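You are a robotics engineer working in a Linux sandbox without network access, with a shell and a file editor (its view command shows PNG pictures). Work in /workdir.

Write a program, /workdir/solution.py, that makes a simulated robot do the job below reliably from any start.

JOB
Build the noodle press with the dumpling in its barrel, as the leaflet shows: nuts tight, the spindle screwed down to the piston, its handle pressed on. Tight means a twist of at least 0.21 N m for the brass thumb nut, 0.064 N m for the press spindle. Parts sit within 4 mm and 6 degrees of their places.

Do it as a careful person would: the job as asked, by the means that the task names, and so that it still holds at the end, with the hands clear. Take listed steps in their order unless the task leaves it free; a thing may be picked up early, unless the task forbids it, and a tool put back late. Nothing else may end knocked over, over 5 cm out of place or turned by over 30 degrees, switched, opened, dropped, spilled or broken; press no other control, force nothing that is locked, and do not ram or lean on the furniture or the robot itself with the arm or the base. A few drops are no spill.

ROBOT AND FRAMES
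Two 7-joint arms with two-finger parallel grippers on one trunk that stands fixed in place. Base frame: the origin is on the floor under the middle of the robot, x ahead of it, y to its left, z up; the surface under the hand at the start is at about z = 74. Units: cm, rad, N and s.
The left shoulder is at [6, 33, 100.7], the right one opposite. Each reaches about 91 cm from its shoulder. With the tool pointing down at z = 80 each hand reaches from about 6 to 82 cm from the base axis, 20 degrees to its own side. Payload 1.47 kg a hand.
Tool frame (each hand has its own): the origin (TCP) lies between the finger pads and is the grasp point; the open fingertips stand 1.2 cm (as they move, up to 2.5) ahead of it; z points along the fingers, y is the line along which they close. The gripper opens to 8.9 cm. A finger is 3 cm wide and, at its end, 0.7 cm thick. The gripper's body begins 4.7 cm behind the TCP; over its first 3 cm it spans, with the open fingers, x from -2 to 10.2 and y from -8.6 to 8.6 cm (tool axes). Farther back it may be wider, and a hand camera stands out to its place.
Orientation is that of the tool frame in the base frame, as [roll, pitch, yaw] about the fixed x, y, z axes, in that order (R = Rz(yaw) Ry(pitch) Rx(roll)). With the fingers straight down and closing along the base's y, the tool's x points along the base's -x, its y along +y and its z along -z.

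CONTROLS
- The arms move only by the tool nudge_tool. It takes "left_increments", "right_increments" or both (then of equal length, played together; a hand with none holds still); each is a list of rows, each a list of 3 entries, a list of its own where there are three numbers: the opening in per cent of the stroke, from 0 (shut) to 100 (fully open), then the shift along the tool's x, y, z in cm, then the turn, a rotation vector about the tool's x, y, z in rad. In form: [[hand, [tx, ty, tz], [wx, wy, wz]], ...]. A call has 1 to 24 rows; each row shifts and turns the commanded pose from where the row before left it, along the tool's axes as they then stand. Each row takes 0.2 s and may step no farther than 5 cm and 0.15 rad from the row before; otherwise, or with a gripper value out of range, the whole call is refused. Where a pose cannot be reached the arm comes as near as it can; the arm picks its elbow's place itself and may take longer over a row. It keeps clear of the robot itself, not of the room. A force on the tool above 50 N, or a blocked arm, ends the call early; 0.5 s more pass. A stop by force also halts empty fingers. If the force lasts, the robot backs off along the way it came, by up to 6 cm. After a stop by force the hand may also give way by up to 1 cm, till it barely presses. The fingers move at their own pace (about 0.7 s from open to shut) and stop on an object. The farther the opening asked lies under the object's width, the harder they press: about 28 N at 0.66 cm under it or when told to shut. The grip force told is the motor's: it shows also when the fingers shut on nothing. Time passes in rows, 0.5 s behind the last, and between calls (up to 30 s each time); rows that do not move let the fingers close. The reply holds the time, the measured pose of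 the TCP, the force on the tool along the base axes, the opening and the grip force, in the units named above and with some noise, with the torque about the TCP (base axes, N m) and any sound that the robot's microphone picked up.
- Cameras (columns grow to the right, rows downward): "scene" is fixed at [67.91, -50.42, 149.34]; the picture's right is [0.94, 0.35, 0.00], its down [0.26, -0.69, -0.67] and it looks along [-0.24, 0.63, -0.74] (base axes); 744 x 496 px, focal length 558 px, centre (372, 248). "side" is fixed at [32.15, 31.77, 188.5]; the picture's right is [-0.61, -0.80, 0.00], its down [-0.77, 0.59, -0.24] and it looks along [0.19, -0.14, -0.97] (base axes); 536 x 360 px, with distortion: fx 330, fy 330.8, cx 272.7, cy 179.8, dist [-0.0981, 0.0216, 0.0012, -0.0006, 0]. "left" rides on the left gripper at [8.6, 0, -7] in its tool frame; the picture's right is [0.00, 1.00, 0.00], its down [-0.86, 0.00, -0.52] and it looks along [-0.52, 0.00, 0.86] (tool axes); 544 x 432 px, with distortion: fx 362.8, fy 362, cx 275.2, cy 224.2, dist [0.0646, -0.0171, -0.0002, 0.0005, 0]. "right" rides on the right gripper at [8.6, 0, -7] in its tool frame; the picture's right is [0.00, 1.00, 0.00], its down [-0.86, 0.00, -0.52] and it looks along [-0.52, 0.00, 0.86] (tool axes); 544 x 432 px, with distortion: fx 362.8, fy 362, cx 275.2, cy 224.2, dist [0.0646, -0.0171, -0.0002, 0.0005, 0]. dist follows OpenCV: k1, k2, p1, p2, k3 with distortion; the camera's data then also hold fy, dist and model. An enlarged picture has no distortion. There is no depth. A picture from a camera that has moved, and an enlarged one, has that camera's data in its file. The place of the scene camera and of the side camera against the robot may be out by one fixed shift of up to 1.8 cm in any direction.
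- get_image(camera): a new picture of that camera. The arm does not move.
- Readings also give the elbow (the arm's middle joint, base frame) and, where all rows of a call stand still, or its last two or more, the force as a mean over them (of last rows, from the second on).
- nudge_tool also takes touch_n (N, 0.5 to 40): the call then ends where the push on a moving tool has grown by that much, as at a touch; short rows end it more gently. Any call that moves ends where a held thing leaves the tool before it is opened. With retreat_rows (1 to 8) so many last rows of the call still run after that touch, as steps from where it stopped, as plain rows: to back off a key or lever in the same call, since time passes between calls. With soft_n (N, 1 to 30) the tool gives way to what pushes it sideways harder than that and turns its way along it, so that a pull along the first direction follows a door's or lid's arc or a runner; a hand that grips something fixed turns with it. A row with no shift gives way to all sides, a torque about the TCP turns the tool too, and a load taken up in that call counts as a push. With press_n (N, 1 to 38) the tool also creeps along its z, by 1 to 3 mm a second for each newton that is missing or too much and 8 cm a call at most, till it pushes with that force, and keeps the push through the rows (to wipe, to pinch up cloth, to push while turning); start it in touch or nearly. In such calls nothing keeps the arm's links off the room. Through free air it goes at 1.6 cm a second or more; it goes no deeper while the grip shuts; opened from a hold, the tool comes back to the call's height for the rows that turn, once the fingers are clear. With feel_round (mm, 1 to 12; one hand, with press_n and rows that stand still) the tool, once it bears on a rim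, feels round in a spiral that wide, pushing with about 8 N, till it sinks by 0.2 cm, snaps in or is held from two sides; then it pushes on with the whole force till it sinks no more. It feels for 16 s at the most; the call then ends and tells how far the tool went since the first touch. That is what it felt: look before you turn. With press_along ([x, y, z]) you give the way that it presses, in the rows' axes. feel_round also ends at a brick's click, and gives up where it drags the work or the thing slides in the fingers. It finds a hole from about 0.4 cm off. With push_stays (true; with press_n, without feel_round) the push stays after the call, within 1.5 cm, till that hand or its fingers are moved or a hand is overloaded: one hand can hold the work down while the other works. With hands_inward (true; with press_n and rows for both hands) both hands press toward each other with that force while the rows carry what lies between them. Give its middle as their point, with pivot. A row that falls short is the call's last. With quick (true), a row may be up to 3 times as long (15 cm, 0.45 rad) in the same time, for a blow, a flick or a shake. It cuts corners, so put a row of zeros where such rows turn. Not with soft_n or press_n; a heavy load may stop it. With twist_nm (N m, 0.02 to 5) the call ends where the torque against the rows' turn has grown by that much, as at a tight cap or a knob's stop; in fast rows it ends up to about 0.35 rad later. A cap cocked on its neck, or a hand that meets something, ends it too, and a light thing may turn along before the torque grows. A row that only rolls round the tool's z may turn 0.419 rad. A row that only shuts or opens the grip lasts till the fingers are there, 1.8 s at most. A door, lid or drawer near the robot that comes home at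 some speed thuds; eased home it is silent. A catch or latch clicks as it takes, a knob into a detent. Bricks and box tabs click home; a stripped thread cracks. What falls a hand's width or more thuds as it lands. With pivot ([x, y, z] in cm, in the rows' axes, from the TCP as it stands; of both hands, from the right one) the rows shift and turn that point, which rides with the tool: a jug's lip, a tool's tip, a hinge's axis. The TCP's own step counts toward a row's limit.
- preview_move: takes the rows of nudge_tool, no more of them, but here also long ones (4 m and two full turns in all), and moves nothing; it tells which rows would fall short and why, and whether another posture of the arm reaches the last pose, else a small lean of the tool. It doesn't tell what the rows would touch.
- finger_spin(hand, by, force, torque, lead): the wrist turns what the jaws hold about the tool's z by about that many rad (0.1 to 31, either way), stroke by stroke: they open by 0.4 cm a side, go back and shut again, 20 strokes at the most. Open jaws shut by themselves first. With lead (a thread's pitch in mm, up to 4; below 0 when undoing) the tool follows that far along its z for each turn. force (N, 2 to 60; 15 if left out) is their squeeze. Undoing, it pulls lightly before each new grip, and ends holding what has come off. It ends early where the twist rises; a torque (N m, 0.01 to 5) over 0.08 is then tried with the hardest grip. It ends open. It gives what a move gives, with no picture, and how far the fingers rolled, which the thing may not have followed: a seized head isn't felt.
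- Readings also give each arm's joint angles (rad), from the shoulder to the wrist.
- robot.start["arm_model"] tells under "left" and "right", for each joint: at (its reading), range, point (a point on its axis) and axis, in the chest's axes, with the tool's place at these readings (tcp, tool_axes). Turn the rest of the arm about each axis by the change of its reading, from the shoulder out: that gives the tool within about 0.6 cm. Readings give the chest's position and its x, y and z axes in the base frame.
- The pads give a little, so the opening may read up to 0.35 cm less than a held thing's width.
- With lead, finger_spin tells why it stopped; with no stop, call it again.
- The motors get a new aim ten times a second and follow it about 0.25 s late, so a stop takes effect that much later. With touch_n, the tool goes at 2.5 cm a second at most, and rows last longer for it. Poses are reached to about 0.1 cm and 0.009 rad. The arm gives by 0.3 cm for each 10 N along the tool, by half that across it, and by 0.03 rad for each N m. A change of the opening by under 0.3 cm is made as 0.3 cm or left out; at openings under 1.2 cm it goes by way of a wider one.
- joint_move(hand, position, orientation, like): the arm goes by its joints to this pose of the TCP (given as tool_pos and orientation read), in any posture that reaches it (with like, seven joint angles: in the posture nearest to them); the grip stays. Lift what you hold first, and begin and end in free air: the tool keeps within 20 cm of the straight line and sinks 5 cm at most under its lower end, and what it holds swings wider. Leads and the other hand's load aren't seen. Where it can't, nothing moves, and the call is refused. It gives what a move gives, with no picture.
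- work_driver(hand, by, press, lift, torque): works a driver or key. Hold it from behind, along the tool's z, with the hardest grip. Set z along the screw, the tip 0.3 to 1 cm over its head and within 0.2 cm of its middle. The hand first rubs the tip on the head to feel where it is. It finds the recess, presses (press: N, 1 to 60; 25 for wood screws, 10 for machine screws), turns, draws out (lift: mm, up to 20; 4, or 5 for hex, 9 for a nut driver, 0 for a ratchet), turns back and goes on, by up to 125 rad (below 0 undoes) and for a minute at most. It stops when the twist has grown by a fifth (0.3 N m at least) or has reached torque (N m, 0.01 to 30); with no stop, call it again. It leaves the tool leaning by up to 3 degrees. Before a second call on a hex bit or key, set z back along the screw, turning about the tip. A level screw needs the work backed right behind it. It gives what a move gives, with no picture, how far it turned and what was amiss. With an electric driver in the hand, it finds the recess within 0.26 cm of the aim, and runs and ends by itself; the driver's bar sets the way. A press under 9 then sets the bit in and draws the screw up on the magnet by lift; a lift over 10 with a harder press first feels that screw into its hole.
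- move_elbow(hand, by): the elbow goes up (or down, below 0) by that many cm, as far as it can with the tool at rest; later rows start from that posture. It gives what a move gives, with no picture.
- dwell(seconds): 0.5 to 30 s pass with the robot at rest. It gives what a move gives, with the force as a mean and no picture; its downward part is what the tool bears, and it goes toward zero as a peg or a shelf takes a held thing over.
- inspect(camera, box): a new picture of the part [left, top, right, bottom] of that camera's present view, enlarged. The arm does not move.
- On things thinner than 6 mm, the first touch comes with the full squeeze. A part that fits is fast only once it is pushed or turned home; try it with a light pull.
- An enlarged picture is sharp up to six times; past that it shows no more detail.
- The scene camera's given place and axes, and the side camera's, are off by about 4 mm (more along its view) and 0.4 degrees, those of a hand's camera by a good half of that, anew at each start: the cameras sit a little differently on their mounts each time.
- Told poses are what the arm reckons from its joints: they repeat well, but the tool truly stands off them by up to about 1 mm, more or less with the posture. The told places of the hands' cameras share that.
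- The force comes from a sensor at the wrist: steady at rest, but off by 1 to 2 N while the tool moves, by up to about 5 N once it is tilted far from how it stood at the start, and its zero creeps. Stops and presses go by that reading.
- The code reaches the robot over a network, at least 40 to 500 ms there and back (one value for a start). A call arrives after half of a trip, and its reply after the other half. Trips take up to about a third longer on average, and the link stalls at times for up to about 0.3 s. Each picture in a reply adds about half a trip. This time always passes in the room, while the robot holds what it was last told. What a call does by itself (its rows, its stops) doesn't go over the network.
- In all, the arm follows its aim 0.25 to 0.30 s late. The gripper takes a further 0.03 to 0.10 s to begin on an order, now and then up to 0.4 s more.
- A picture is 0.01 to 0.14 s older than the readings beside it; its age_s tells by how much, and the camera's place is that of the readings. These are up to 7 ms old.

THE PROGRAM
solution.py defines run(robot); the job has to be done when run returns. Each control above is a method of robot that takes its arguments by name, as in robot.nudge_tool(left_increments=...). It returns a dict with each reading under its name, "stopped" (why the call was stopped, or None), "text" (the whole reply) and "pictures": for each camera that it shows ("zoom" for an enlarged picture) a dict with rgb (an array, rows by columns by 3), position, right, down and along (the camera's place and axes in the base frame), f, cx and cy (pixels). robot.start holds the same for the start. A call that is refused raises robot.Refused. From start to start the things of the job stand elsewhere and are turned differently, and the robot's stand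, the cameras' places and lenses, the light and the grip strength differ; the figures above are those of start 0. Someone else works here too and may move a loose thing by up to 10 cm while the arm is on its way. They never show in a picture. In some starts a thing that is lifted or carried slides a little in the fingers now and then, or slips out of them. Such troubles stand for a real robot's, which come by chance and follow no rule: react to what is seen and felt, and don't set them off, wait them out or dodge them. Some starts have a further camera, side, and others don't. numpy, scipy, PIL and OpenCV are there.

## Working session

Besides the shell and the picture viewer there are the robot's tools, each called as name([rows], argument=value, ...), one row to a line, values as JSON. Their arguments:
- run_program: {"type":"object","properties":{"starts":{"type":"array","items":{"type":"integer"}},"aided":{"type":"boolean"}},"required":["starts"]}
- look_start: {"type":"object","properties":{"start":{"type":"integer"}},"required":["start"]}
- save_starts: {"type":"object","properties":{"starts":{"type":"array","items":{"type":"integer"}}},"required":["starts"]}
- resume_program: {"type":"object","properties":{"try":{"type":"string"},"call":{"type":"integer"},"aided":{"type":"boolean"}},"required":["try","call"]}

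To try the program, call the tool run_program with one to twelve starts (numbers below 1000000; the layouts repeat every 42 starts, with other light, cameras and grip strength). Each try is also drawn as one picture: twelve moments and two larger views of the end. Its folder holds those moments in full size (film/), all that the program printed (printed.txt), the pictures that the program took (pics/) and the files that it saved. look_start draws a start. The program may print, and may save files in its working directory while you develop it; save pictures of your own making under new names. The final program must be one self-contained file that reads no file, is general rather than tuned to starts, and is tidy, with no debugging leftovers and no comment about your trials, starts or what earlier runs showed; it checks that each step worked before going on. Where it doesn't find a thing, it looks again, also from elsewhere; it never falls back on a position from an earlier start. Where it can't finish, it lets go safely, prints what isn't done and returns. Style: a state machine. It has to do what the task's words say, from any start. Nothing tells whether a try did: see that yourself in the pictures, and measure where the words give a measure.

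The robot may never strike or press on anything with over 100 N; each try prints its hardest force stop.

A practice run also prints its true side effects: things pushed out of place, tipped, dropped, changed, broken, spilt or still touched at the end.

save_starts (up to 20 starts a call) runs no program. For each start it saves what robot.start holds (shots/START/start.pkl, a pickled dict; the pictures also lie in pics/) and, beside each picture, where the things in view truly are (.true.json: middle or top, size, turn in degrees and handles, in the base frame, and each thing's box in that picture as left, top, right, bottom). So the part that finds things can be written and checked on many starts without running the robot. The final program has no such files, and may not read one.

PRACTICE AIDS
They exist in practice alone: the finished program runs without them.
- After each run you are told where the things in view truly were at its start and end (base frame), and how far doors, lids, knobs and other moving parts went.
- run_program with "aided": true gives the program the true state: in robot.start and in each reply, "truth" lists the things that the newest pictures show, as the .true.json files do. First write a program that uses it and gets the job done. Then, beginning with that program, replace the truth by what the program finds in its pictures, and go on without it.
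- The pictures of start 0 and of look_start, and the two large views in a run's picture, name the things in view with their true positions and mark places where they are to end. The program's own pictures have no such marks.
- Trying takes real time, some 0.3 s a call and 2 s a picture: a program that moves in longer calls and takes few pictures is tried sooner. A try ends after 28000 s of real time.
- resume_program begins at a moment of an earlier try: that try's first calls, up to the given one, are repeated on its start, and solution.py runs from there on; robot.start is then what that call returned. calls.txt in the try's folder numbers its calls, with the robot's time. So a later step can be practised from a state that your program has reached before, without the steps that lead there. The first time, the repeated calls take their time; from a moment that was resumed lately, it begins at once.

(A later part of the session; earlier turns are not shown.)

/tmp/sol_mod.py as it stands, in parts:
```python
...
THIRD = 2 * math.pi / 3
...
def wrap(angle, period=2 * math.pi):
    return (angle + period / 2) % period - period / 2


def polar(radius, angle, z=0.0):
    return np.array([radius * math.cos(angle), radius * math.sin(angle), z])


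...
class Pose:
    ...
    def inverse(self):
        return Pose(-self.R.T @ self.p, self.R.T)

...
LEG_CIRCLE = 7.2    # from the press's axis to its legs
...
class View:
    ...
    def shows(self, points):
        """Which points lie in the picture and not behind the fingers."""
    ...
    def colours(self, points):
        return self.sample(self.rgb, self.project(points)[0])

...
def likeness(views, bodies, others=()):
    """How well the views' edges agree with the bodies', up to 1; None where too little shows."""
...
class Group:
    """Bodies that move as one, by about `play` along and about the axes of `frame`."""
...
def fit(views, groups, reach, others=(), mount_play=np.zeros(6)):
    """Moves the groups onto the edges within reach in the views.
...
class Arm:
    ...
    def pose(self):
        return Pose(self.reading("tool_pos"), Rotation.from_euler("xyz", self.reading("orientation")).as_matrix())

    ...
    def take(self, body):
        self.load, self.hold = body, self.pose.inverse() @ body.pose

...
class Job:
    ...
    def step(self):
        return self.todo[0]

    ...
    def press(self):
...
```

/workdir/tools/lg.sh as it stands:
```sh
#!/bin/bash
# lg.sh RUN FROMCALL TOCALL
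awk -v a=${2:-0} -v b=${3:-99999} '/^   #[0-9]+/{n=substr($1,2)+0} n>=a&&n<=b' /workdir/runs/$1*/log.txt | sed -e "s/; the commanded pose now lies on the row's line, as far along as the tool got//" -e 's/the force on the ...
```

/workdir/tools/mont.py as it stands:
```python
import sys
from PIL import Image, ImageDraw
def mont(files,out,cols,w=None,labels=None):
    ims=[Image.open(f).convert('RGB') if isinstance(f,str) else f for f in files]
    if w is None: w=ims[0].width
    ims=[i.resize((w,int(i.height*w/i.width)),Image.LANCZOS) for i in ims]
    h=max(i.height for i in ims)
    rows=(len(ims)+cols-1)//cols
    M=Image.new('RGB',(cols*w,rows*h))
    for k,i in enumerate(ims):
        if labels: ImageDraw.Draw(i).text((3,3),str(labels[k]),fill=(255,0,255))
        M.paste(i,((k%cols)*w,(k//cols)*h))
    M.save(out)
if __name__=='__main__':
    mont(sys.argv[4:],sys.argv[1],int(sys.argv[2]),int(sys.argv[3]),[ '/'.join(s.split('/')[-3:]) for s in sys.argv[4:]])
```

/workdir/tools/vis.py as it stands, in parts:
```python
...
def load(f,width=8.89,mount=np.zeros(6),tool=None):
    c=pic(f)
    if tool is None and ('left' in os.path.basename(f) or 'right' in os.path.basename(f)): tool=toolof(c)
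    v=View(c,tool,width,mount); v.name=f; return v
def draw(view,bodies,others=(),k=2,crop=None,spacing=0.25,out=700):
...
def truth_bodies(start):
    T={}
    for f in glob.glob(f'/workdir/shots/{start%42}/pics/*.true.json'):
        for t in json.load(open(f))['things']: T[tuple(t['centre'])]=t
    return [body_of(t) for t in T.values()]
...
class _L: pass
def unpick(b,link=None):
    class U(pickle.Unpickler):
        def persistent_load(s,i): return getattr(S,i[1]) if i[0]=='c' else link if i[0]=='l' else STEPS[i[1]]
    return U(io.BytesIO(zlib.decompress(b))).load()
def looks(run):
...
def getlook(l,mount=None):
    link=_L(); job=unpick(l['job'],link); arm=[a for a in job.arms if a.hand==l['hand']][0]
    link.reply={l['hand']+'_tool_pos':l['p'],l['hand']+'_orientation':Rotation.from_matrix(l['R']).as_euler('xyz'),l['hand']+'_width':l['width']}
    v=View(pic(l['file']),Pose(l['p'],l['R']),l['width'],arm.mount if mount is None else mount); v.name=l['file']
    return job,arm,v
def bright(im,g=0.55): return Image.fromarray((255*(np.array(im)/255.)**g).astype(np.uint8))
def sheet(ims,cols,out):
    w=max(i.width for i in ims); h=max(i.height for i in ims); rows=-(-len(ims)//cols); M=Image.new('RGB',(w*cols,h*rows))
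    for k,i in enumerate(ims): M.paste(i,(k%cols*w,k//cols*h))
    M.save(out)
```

View /workdir/v/a.png

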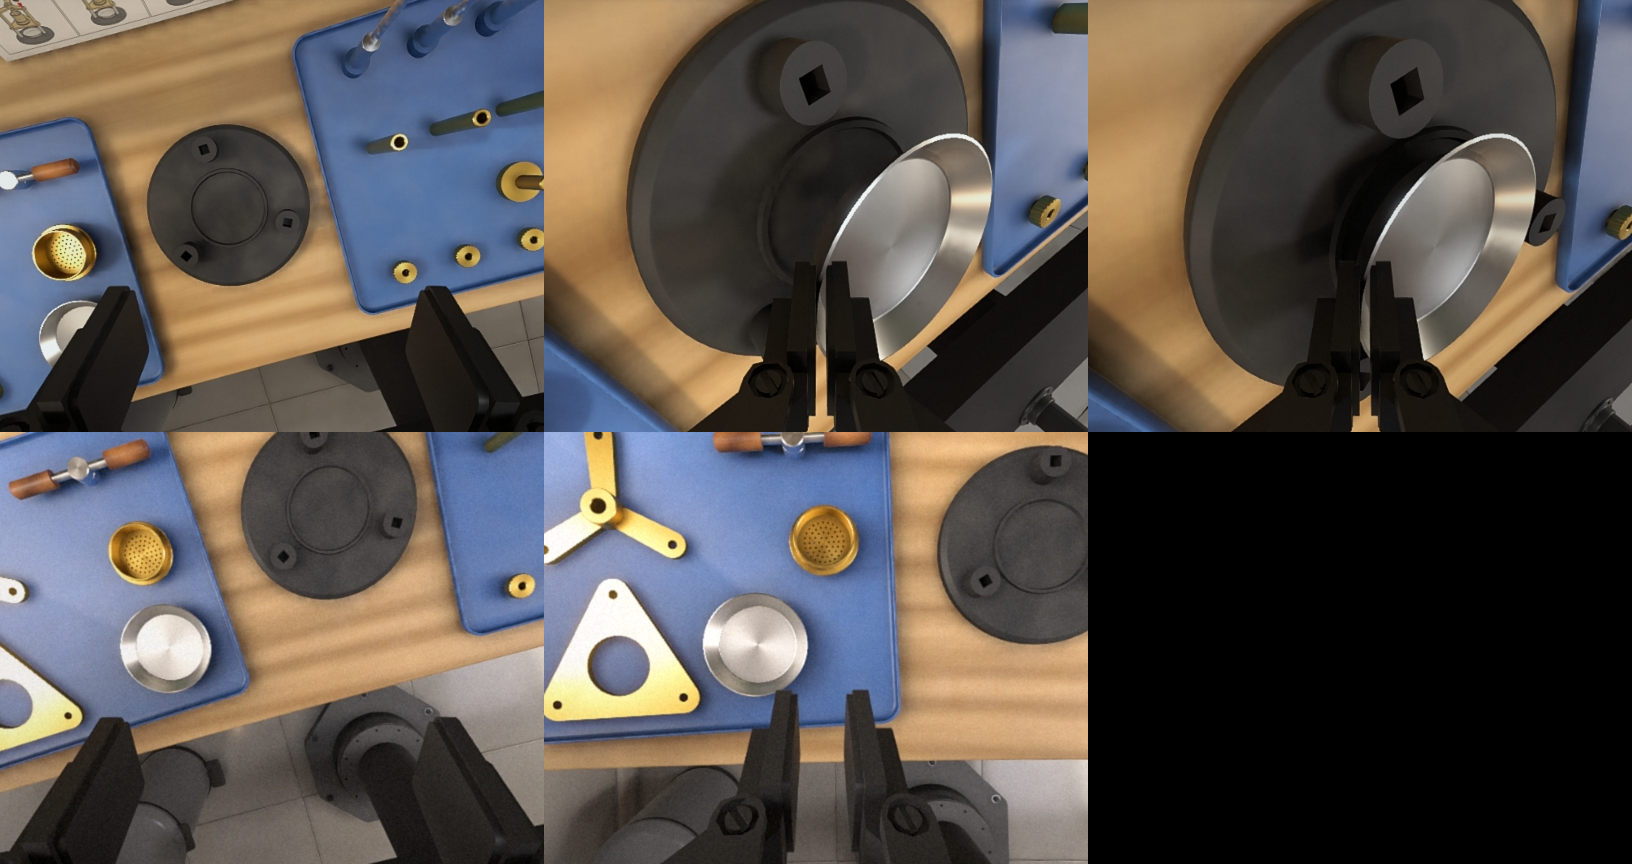

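```bash
cd /workdir; cat /tmp/stock.py; ls runs; tools/lg.sh 029_start7 95 150
```

```text
import sys; sys.path.insert(0,'/workdir/tools')
from plan42 import *
for run in sys.argv[1:]:
    n=int(run.split('start')[1]); job=Job(FakeRobot(n)); L,R=survey_views(run)
    views={job.arms[0]:[R[0],R[2],R[3],R[4]],job.arms[1]:[L[0],L[3],L[4],L[10]]}
    t=time.time(); job.take_stock(views); print(run,'time',round(time.time()-t,1),'missing',job.missing(),[a.mount.round(3) for a in job.arms])
    B=world(n); every=sum(views.values(),[])
    print(' '.join(f"{b.kind}:{likeness([v for v in every if v.shows(b.middle)],[b],job.scene.loose):.2f}/{min(norm((b.pose.p-t.pose.p)[:2]) for t in B if t.kind==b.kind):.2f}" for b in job.scene.loose+job.scene.press))
004_start0
005_start0
006_start0
007_start0
008_start0
009_start0
010_start0
011_start0
012_start0
013_start0
014_start0
015_start0
016_start0
017_start0
018_start0
019_start0
020_start0
021_start0
022_start0
023_start0
024_start0
026_start4
027_start14
027_start25
027_start3
027_start31
028_start0
028_start13
028_start25
028_start7
029_start0
029_start13
029_start25
029_start7
 TRUE press leg [47.7, 13.8, 88.1] -29.0 0 [78.1, 98.0]
 fit foot+ d[-0.03 -0.02 -0.] r[0. 0. -0.06] -> [51.02 20.2 74.] top [51.02 20.2 77.2] yaw 0.6 like 0.69
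 fit leg d[-0.05 -0.03 0.01] r[-0.03 0.06 0.] -> [47.61 13.84 78.12] top [47.56 13.85 98.02] yaw 60.9 like 0.58
SEAT leg call 95 t 188 
 #96 [188.7] R nudge 2 p[47.54 14.02 93.99] f[0. 0.3 -1.2] t[-0.04 -0.01 0.] w0.79 g28.0 q[0.39 1.33 -0.09] 
 #97 [192.5] R nudge 16 {touch_n: 5} p[47.51 13.98 92.39] f[-0.3 0.2 -0.8] t[-0.02 -0.05 -0.01] w0.79 g28.3 q[0.39 1.36 -0.09] 
 #98 [196.1] R nudge 15 {touch_n: 14} p[47.61 14.2 91.8] f[-0.8 -0.9 10.5] t[-0.12 0.05 -0.01] w0.79 g27.9 q[0.39 1.37 -0.08] 
RELEASE leg call 98 t 196 
 #99 [198.1] R nudge 1 p[47.61 14.2 91.8] f[-0.2 0.1 0.7] t[-0.01 -0.03 0.] w3.01 g0.1 q[0.38 1.37 -0.08] 
 #100 [199.9] R nudge 6 p[47.45 14.02 99.56] f[-0.4 0.1 0.1] t[-0.01 -0.06 0.] w3.01 g0.0 q[0.39 1.18 -0.1] 
 #101 [200.6] R nudge 1 p[47.6 14.14 100.53] f[-0.3 0.3 0.4] t[-0.04 -0.06 0.] w3.01 g0.0 q[0.39 1.15 -0.1] 
CHECK leg call 101 t 201 
 TRUE press leg [47.6, 13.8, 85.4] -30.0 0 [75.5, 95.4]
 fit foot+ d[0. 0.04 -0.] r[0. 0. 0.13] -> [51.02 20.23 74.] top [51.02 20.23 77.2] yaw 0.7 like 0.68
 fit leg d[-0.01 -0.03 -0.01] r[0.14 -0.12 -0.] -> [47.49 13.92 75.49] top [47.45 13.87 95.39] yaw -119.3 like 0.56
 verdict (0.5599853932648922, array([-0.01, -0.03, -0.01]), 0.0032314777888526615)
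CHOOSE plate call 102 t 201 
REACH plate call 102 t 201 left lean 0 facing 330->330 
 #103 [201.9] L nudge 1 p[43.94 58.92 110.13] f[0.2 -0.2 0.] t[0.04 0.03 -0.01] w3.53 g0.2 q[-0.08 1.73 0.01] 
 #104 [206.8] R nudge 21 p[43.81 -59.02 109.74] f[-0.2 0.2 0.5] t[-0.03 -0.03 -0.01] w3.01 g0.1 q[-0.34 1.74 0.02] 
 #105 [207.6] R nudge 1 p[44.05 -58.91 109.99] f[-0.5 0.2 0.9] t[-0.01 -0.06 0.] w3.01 g0.0 q[-0.34 1.72 0.02] 
 #106 [210.4] L nudge 11 p[42.18 63.87 83.18] f[0.1 0.1 -0.1] t[-0.01 0.01 -0.02] w3.53 g0.0 q[-0.13 2.19 -1.26] 
 TRUE three-cornered plate [42.0, 60.5, 74.8] -90.0 0 [74.4, 75.2]
 fit plate d[-0.05 0.02 -0.] r[0. 0. -0.09] -> [40.22 60.42 74.4] top [40.22 60.42 75.2] yaw -0.0 like 0.94
 #108 [211.4] L nudge 1 p[42.21 63.78 80.19] f[0. 0.2 -0.6] t[-0.02 -0.01 -0.02] w3.53 g0.1 q[-0.13 2.22 -1.26] 
 TRUE three-cornered plate [42.0, 60.5, 74.8] -90.0 0 [74.4, 75.2]
 fit plate d[0.03 0. -0.] r[0. 0. -0.02] -> [40.26 60.42 74.4] top [40.26 60.42 75.2] yaw -0.1 like 0.94
GRASP plate call 109 t 211 
 #110 [213.8] L nudge 8 {touch_n: 7} p[42.2 63.87 77.07] f[0.7 0. 0.] t[0.01 0.1 -0.01] w3.53 g0.0 q[-0.12 2.23 -1.29] 
 #111 [214.8] L nudge 1 p[42.19 63.87 77.08] f[0.2 0.2 -0.3] t[0.16 -0.07 0.01] w2.48 g27.8 q[-0.12 2.23 -1.29] 
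 #112 [216.3] L nudge 5 p[42.25 63.92 80.65] f[0.9 0.1 -4.7] t[0.15 0.04 -0.02] w2.48 g27.6 q[-0.13 2.21 -1.27] 
ALIGN plate call 112 t 216 
 #113 [220.2] L nudge 16 p[52.76 23.64 101.65] f[0.2 0.2 -4.4] t[0.14 -0.05 -0.01] w2.48 g28.2 q[0.31 1.9 -0.32] 
 TRUE three-cornered plate [52.6, 20.3, 99.4] -89.0 0 [98.9, 99.9]
 fit foot+ d[-0.03 -0.2 -0.] r[0. 0. 1.49] -> [50.99 20.03 74.] top [50.99 20.03 77.2] yaw 2.2 like 0.62
 fit plate d[-0.02 -0.05 0.03] r[-0.05 0.01 0.05] -> [50.86 20.13 99.02] top [50.86 20.13 99.82] yaw 0.7 like 0.87
 fit leg d[0. -0. -0.] r[0.1 -0.08 -0.] -> [58.19 20.31 75.5] top [58.16 20.28 95.4] yaw 2.2 like 0.51
 fit leg d[0. 0. 0.] r[0. 0. 0.] -> [47.15 26.12 75.5] top [47.15 26.12 95.4] yaw 122.2 like None
 fit leg d[0. 0. 0.] r[0. 0. 0.] -> [47.64 13.66 75.5] top [47.64 13.66 95.4] yaw -117.8 like None
 #115 [221.7] L nudge 3 p[52.73 23.62 98.94] f[0.3 0.2 -4.7] t[0.13 -0.03 -0.02] w2.48 g28.4 q[0.31 1.97 -0.29] 
 TRUE three-cornered plate [52.7, 20.2, 96.7] -88.0 0 [96.2, 97.1]
 fit foot+ d[0.02 0. -0.] r[0. 0. 0.02] -> [51.02 20.03 74.] top [51.02 20.03 77.2] yaw 2.3 like 0.53
 fit plate d[-0.02 -0. 0.01] r[-0.01 0.01 0.05] -> [50.89 20.08 96.29] top [50.89 20.08 97.09] yaw 2.0 like 0.82
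 fit leg d[0. 0. 0.] r[-0.05 -0.06 -0.] -> [58.21 20.32 75.5] top [58.16 20.3 95.4] yaw 2.3 like 0.12
 fit leg d[0. 0. 0.] r[0. 0. 0.] -> [47.17 26.12 75.5] top [47.17 26.12 95.4] yaw 122.3 like None
 fit leg d[0. 0. 0.] r[0. 0. 0.] -> [47.67 13.66 75.5] top [47.67 13.66 95.4] yaw -117.7 like None
SEAT plate call 116 t 222 
 #117 [223.1] L nudge 2 p[52.89 23.57 98.57] f[0.5 -0.1 -4.7] t[0.17 0. -0.01] w2.48 g27.6 q[0.31 1.97 -0.29] 
 #118 [225.4] L nudge 16 {touch_n: 5} p[52.91 23.53 98.08] f[0.2 -0.2 -2.7] t[0.15 -0.03 -0.01] w2.48 g28.0 q[0.31 1.98 -0.29] stopped in row 9 : TOUCH
 #119 [242.6] L nudge 5 {press_n: 10.0, feel_round: 4} p[53.1 23.51 98.08] f[0.1 0. 3.3] t[0.06 0.12 -0.01] w2.48 g27.7 q[0.3 1.98 -0.28] the left tool went since the first touch: [0.12, -0.06, 0.0]
TROUBLE it does not go in
RECOVER plate call 119 t 243 
 #120 [243.8] L nudge 3 p[53. 23.45 99.7] f[0.3 -0.1 -4.8] t[0.17 -0.04 -0.01] w2.48 g27.7 q[0.3 1.94 -0.28] 
 #121 [244.6] L nudge 1 p[53.16 23.52 100.08] f[0.3 -0.4 -4.8] t[0.23 -0.05 -0.01] w2.48 g27.9 q[0.3 1.93 -0.29] 
ALIGN plate call 121 t 245 
 #122 [245.8] L nudge 3 p[52.76 23.62 101.59] f[0.1 -0.1 -4.5] t[0.17 -0.07 -0.02] w2.48 g28.0 q[0.3 1.91 -0.28] 
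 TRUE three-cornered plate [52.7, 20.3, 99.3] -87.0 0 [98.9, 99.7]
 fit foot+ d[0.17 -0.09 -0.] r[0. 0. 1.87] -> [51.19 19.95 74.] top [51.19 19.95 77.2] yaw 4.1 like 0.55
 fit plate d[-0.01 0.02 -0.02] r[0.13 0.24 0.05] -> [50.96 20.07 98.93] top [50.96 20.07 99.73] yaw 2.6 like 0.88
 fit leg d[-0. -0. -0.] r[-0.02 0.02 0.] -> [58.37 20.46 75.5] top [58.33 20.45 95.4] yaw 4.1 like 0.23
 fit leg d[0. 0. 0.] r[0. 0. 0.] -> [47.15 25.91 75.5] top [47.15 25.91 95.4] yaw 124.1 like None
 fit leg d[0. -0. 0.] r[-0.02 -0.01 0.] -> [48.05 13.47 75.5] top [48.05 13.47 95.4] yaw -115.9 like None
 #124 [247.3] L nudge 3 p[52.88 23.49 98.89] f[-0.1 -0.3 -4.6] t[0.2 -0.1 -0.01] w2.48 g28.2 q[0.3 1.97 -0.26] 
 TRUE three-cornered plate [52.9, 20.1, 96.6] -86.0 0 [96.2, 97.1]
 fit foot+ d[-0.01 0.02 -0.] r[0. 0. 0.65] -> [51.18 19.96 74.] top [51.18 19.96 77.2] yaw 4.8 like 0.53
 fit plate d[0.01 -0.01 0.02] r[-0.01 0.01 0.03] -> [51.14 19.9 96.27] top [51.14 19.9 97.07] yaw 3.7 like 0.86
 fit leg d[0. 0. 0.] r[-0.09 -0.01 0.] -> [58.36 20.56 75.5] top [58.31 20.58 95.4] yaw 4.8 like -0.04
 fit leg d[0. 0. 0.] r[0. 0. 0.] -> [47.07 25.88 75.5] top [47.07 25.88 95.4] yaw 124.8 like None
 fit leg d[0. 0. 0.] r[0. 0. 0.] -> [48.11 13.45 75.5] top [48.11 13.46 95.4] yaw -115.2 like None
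SEAT plate call 125 t 247 
 #126 [248.6] L nudge 2 p[52.94 23.66 98.53] f[0. -0.2 -4.3] t[0.18 -0.08 -0.01] w2.48 g27.9 q[0.3 1.97 -0.26] 
 #127 [251.2] L nudge 16 {touch_n: 5} p[52.98 23.59 98.07] f[0. -0.3 -2.8] t[0.12 -0.17 -0.01] w2.48 g28.3 q[0.3 1.98 -0.27] stopped in row 10 : TOUCH
 #128 [268.4] L nudge 5 {press_n: 10.0, feel_round: 4} p[53.01 23.61 98.07] f[0. -0.4 2.6] t[0.13 -0.03 -0.02] w2.48 g28.0 q[0.29 1.99 -0.26] the left tool went since the first touch: [0.01, 0.09, -0.01]
TROUBLE it does not go in
RECOVER plate call 128 t 268 
 #129 [269.6] L nudge 3 p[52.98 23.7 99.66] f[0.2 -0.1 -4.6] t[0.17 -0.04 -0.01] w2.48 g28.1 q[0.29 1.95 -0.26] 
 #130 [270.4] L nudge 1 p[52.95 23.57 100.1] f[0. -0.3 -4.7] t[0.21 -0.08 -0.01] w2.48 g28.3 q[0.29 1.95 -0.26] 
ALIGN plate call 130 t 270 
 #131 [271.6] L nudge 3 p[52.81 23.63 101.53] f[0.5 -0.3 -4.4] t[0.2 -0.01 -0.01] w2.48 g28.1 q[0.28 1.92 -0.25] 
 TRUE three-cornered plate [52.9, 20.3, 99.3] -85.0 0 [98.8, 99.7]
 fit foot+ d[-0.04 0.01 0.] r[0. 0. -1.65] -> [51.14 19.97 74.] top [51.14 19.97 77.2] yaw 3.1 like 0.6
 fit plate d[0.01 0.01 0.] r[0.06 0.13 0.03] -> [51.17 20.01 98.9] top [51.17 20.01 99.7] yaw 4.9 like 0.86
 fit leg d[0. 0. 0.] r[-0.02 -0.04 -0.] -> [58.33 20.37 75.5] top [58.27 20.39 95.4] yaw 3.1 like 0.25
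 fit leg d[0. 0. 0.] r[0. 0. 0.] -> [47.21 26. 75.5] top [47.21 26. 95.4] yaw 123.1 like None
 fit leg d[0. 0. 0.] r[0. 0. 0.] -> [47.89 13.55 75.5] top [47.88 13.56 95.4] yaw -116.9 like None
 #133 [273.1] L nudge 3 p[52.82 23.59 98.92] f[0. -0.3 -4.7] t[0.21 -0.07 -0.01] w2.48 g27.7 q[0.28 1.98 -0.27] 
 TRUE three-cornered plate [52.9, 20.2, 96.7] -86.0 0 [96.2, 97.1]
 fit foot+ d[0.04 -0.03 -0.] r[0. 0. -0.1] -> [51.18 19.94 74.] top [51.18 19.94 77.2] yaw 3.0 like 0.59
 fit plate d[0.01 -0.03 0.01] r[-0.01 0.04 0.02] -> [51.11 19.99 96.28] top [51.11 19.99 97.08] yaw 3.4 like 0.85
 fit leg d[-0. 0. 0.] r[0.01 -0.04 -0.] -> [58.37 20.32 75.5] top [58.29 20.34 95.4] yaw 3.0 like None
 fit leg d[0. 0. 0.] r[0. 0. 0.] -> [47.25 25.98 75.5] top [47.25 25.98 95.4] yaw 123.0 like None
 fit leg d[0. 0. 0.] r[0. 0. 0.] -> [47.91 13.53 75.5] top [47.91 13.53 95.4] yaw -117.0 like None
SEAT plate call 134 t 273 
 #135 [274.4] L nudge 2 p[52.95 23.51 98.56] f[-0.1 -0.3 -4.2] t[0.21 -0.09 0.] w2.48 g27.5 q[0.29 1.98 -0.26] 
 #136 [277.2] L nudge 16 {touch_n: 5} p[53.03 23.55 98.06] f[0.2 -0.1 -3.2] t[0.13 -0.12 -0.01] w2.48 g28.1 q[0.28 1.99 -0.27] stopped in row 11 : TOUCH
 #137 [294.4] L nudge 5 {press_n: 10.0, feel_round: 4} p[53.21 23.53 98.06] f[-0.3 -0.2 4.1] t[0.17 -0.06 -0.01] w2.48 g28.1 q[0.28 1.98 -0.29] the left tool went since the first touch: [0.16, -0.01, 0.0]
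TROUBLE it does not go in
```

```bash
cd /workdir; cat > /tmp/a.py <<'E'
import sys; sys.path.insert(0,'/workdir/tools')
from vis import *
L=looks('029_start7'); ims=[]
for n in (114,116,123):
    job,arm,v=getlook(L[n]); ims.append(bright(draw(v,job.scene.press+[arm.load],k=1.4),0.7))
    ims.append(bright(Image.open(L[n]['file']).convert('RGB').resize((762,605)),0.7))
sheet([ims[0],ims[2],ims[1],ims[3]],2,'/workdir/v/a.png')
E
python3 /tmp/a.py
```

```text
(no output)
```

View /workdir/v/a.png

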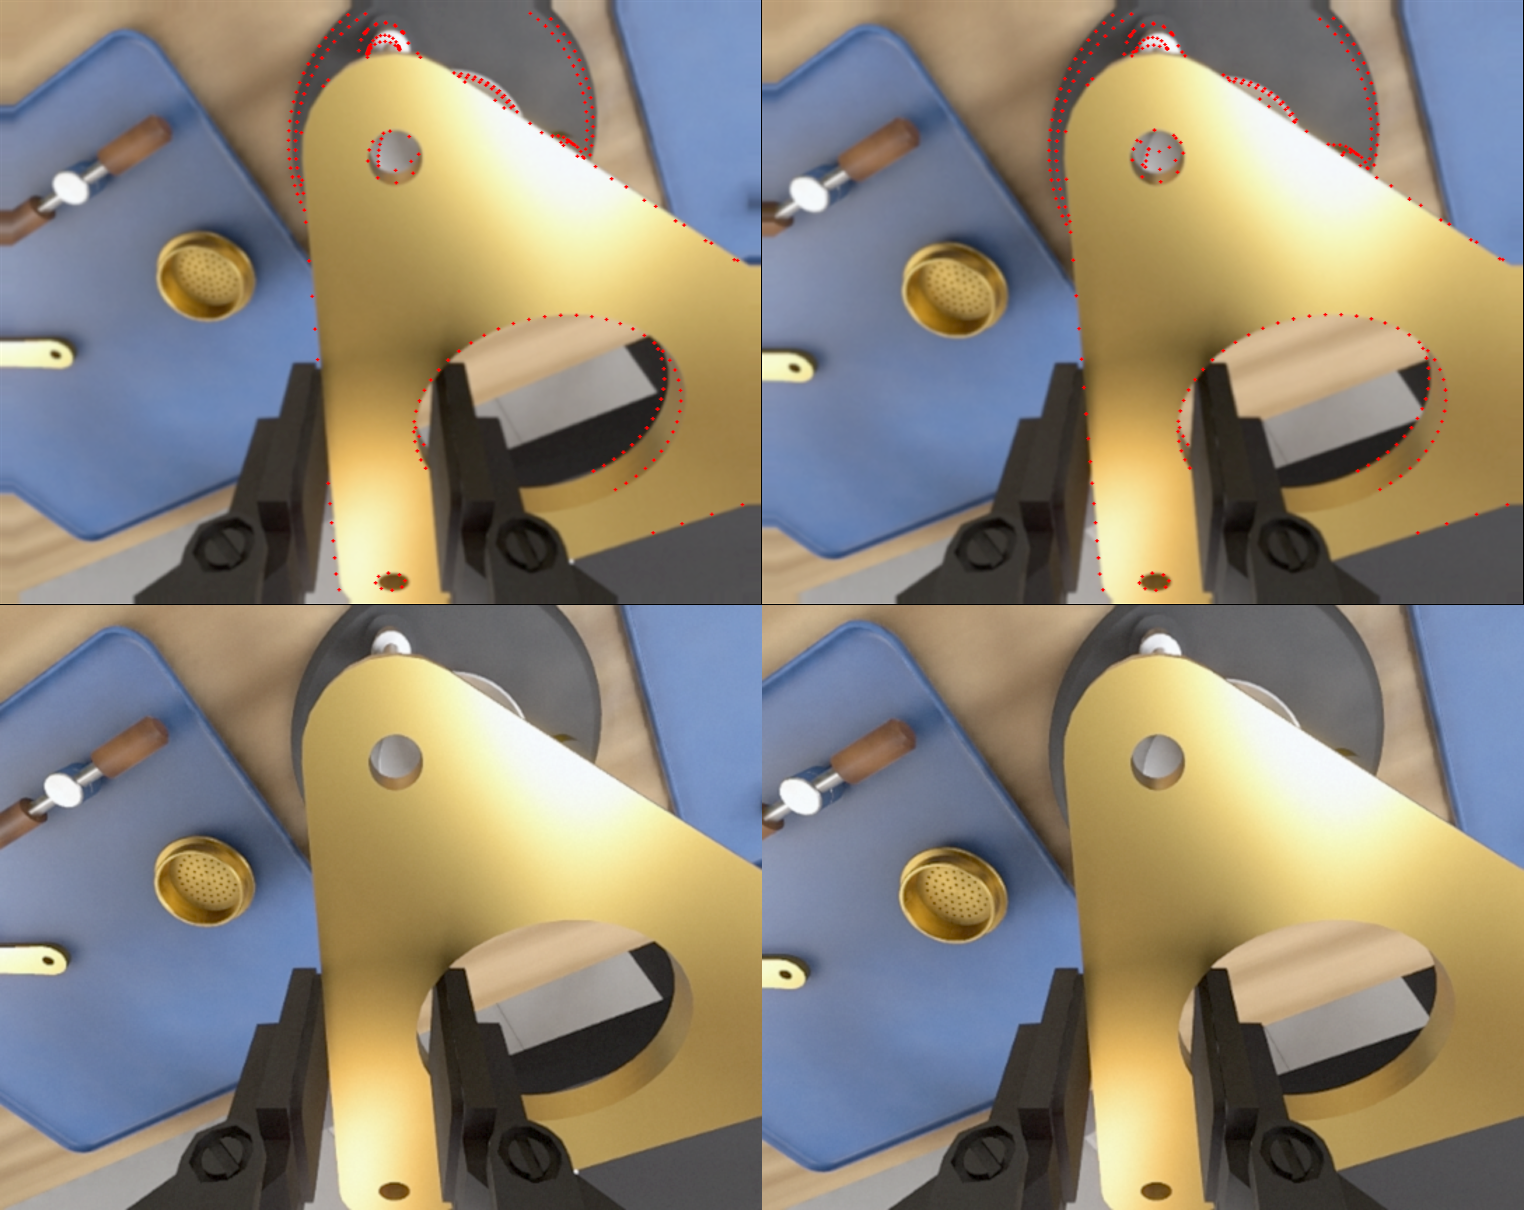

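```bash
cd /workdir; cat > /tmp/a.py <<'E'
import sys; sys.path.insert(0,'/workdir/tools')
from vis import *
def socket_yaw(views, foot):
    yaws = np.arange(-THIRD/2, THIRD/2, 0.01)
    rims = np.array([polar(radius, angle, 3.2) for radius in (0.25, 1.05) for angle in np.arange(6) * math.pi / 3])
    spots = foot.pose.p + np.array([[polar(LEG_CIRCLE, yaw + k * THIRD) + rims for k in range(3)] for yaw in yaws])
    total = 0
    for view in views:
        tone = np.log(view.colours(spots).sum(-1) + 15)
        contrast = np.median(tone[..., 6:],-1) - tone[..., :6].mean(-1)
        total = total + (np.clip(contrast,-.3,1) * view.shows(spots).all(-1)).sum(1)
    return yaws, total
for run in ('029_start0','029_start7','029_start13','029_start25','028_start0','028_start7','028_start13','028_start25'):
    L=looks(run); sn=pickle.load(open(glob.glob(f'runs/{run}*')[0]+'/state.pkl','rb'))['snaps']
    if len(sn)<2: continue
    job=unpick(sn[1][3],_L()) if 0 else unpick(sn[1][3],None)
    views=[getlook(l,job.arms[l['hand']=='left'].mount)[2] for l in L.values() if l['state']=='SURVEY']
    foot=job.scene.press[0]
    y,t=socket_yaw(views,foot); k=t.argmax(); far=np.abs(wrap(y-y[k],THIRD))>0.15
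    print(run,'yaw',round(y[k]*57.3,1),'was',round(foot.pose.yaw*57.3,1),'true',[b.pose.yaw*57.3 for b in truth_bodies(int(run.split('start')[1])) if b.kind=='foot'],t[k].round(2),t[far].max().round(2),[int(v.shows(foot.middle)) for v in views])
    if run.startswith('029'):
      for n,l in L.items():
        if l['state']=='ALIGN':
            job,arm,v=getlook(l)
            if job.step.kind!='dish': continue
            d=arm.load; p0=d.pose
            for reach in (0.8,0.4): fit([v],[Group([d],[.2,.1,.2,.1,.05,.003],arm.pose)],reach,job.scene.press)
            h=arm.pose.inverse()@d.pose
            print('   ',n,job.plan.take.lean,d.pose.p-p0.p,'axis in tool',h.R[:,2],'planned',job.plan.take.pose.R[2],'p',h.p,job.plan.take.pose.inverse().p,round(likeness([v],[d],job.scene.press),2),[ (t['centre'],t['tilt']) for t in l['truth'] if 'dish' in t['name']],d.middle)
E
python3 /tmp/a.py
```

```text
029_start0 yaw 0.2 was 0.0 true [0.0] 9.13 0.92 [0, 1, 0, 0, 1, 1, 1, 0, 0]
    38 1 [-0.136  0.179 -0.47 ] axis in tool [ 0.028  0.599 -0.8  ] planned [ 0.     0.523 -0.853] p [-0.12   3.034  6.011] [-0.     3.435  5.564] 0.79 [([61.0, 25.2, 80.0], 6)] [60.964 24.967 79.96 ]
    40 1 [ 0.1   -0.054 -0.011] axis in tool [ 0.019  0.512 -0.859] planned [ 0.     0.523 -0.853] p [0.161 3.483 5.744] [-0.     3.435  5.564] 0.44 [([61.1, 25.4, 77.2], 6)] [61.274 24.99  77.672]
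029_start7 yaw -1.0 was 0.0 true [0.0] 6.7 1.51 [0, 1, 0, 0, 1, 1, 1, 0, 0]
    37 1 [-0.034  0.174 -0.537] axis in tool [ 0.007  0.607 -0.795] planned [ 0.     0.523 -0.853] p [-0.007  3.002  5.969] [-0.     3.435  5.564] 0.83 [([51.2, 20.2, 79.9], 6)] [51.147 19.894 79.863]
    39 1 [ 0.294 -0.073  0.071] axis in tool [-0.015  0.505 -0.863] planned [ 0.     0.523 -0.853] p [0.421 3.53  5.61 ] [-0.     3.435  5.564] 0.44 [([51.1, 20.4, 77.2], 6)] [51.432 19.905 77.759]
029_start13 yaw 3.6 was -19.2 true [3.0002209841782523] 9.41 0.97 [0, 1, 1, 0, 1, 1, 1, 0, 0]
    37 1 [-0.041  0.233 -0.45 ] axis in tool [ 0.029  0.602 -0.798] planned [ 0.     0.523 -0.853] p [-0.127  3.02   5.798] [-0.     3.435  5.564] 0.83 [([55.8, 25.1, 79.9], 6)] [55.572 24.896 79.922]
    39 1 [-0.089  0.059 -0.212] axis in tool [ 0.059  0.555 -0.83 ] planned [ 0.     0.523 -0.853] p [-0.084  3.296  5.664] [-0.     3.435  5.564] 0.53 [([55.6, 25.2, 77.3], 6)] [55.418 24.916 77.494]
029_start25 yaw 0.2 was 30.8 true [0.0] 10.28 1.01 [1, 1, 0, 0, 1, 0, 1, 0, 0]
    46 -1 [ 0.002  0.084 -0.071] axis in tool [ 0.036 -0.524 -0.851] planned [ 0.    -0.523 -0.853] p [-0.111 -3.46   5.777] [ 0.    -3.435  5.564] 0.27 [([65.9, 9.8, 79.7], 6)] [66.085 10.113 80.127]
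    48 -1 [-0.164  0.103 -0.005] axis in tool [ 0.044 -0.527 -0.849] planned [ 0.    -0.523 -0.853] p [-0.139 -3.404  5.724] [ 0.    -3.435  5.564] 0.42 [([65.9, 9.9, 77.4], 6)] [66.013 10.263 77.802]
    55 -1 [-0.193  0.051 -0.07 ] axis in tool [ 0.037 -0.545 -0.838] planned [ 0.    -0.523 -0.853] p [-0.139 -3.304  5.752] [ 0.    -3.435  5.564] 0.33 [([65.8, 9.9, 80.0], 6)] [65.895 10.152 80.341]
    57 -1 [-0.031 -0.01  -0.093] axis in tool [ 0.009 -0.548 -0.837] planned [ 0.    -0.523 -0.853] p [-0.016 -3.313  5.804] [ 0.    -3.435  5.564] 0.45 [([65.9, 9.8, 77.3], 7)] [66.025 10.075 77.601]
    63 -1 [-0.146  0.012 -0.025] axis in tool [ 0.03  -0.54  -0.841] planned [ 0.    -0.523 -0.853] p [-0.127 -3.324  5.719] [ 0.    -3.435  5.564] 0.35 [([65.9, 9.9, 80.0], 6)] [65.939 10.096 80.329]
    65 -1 [-0.238  0.087 -0.182] axis in tool [ 0.059 -0.554 -0.83 ] planned [ 0.    -0.523 -0.853] p [-0.291 -3.256  5.854] [ 0.    -3.435  5.564] 0.63 [([66.0, 9.9, 77.5], 6)] [65.932 10.248 77.612]
```

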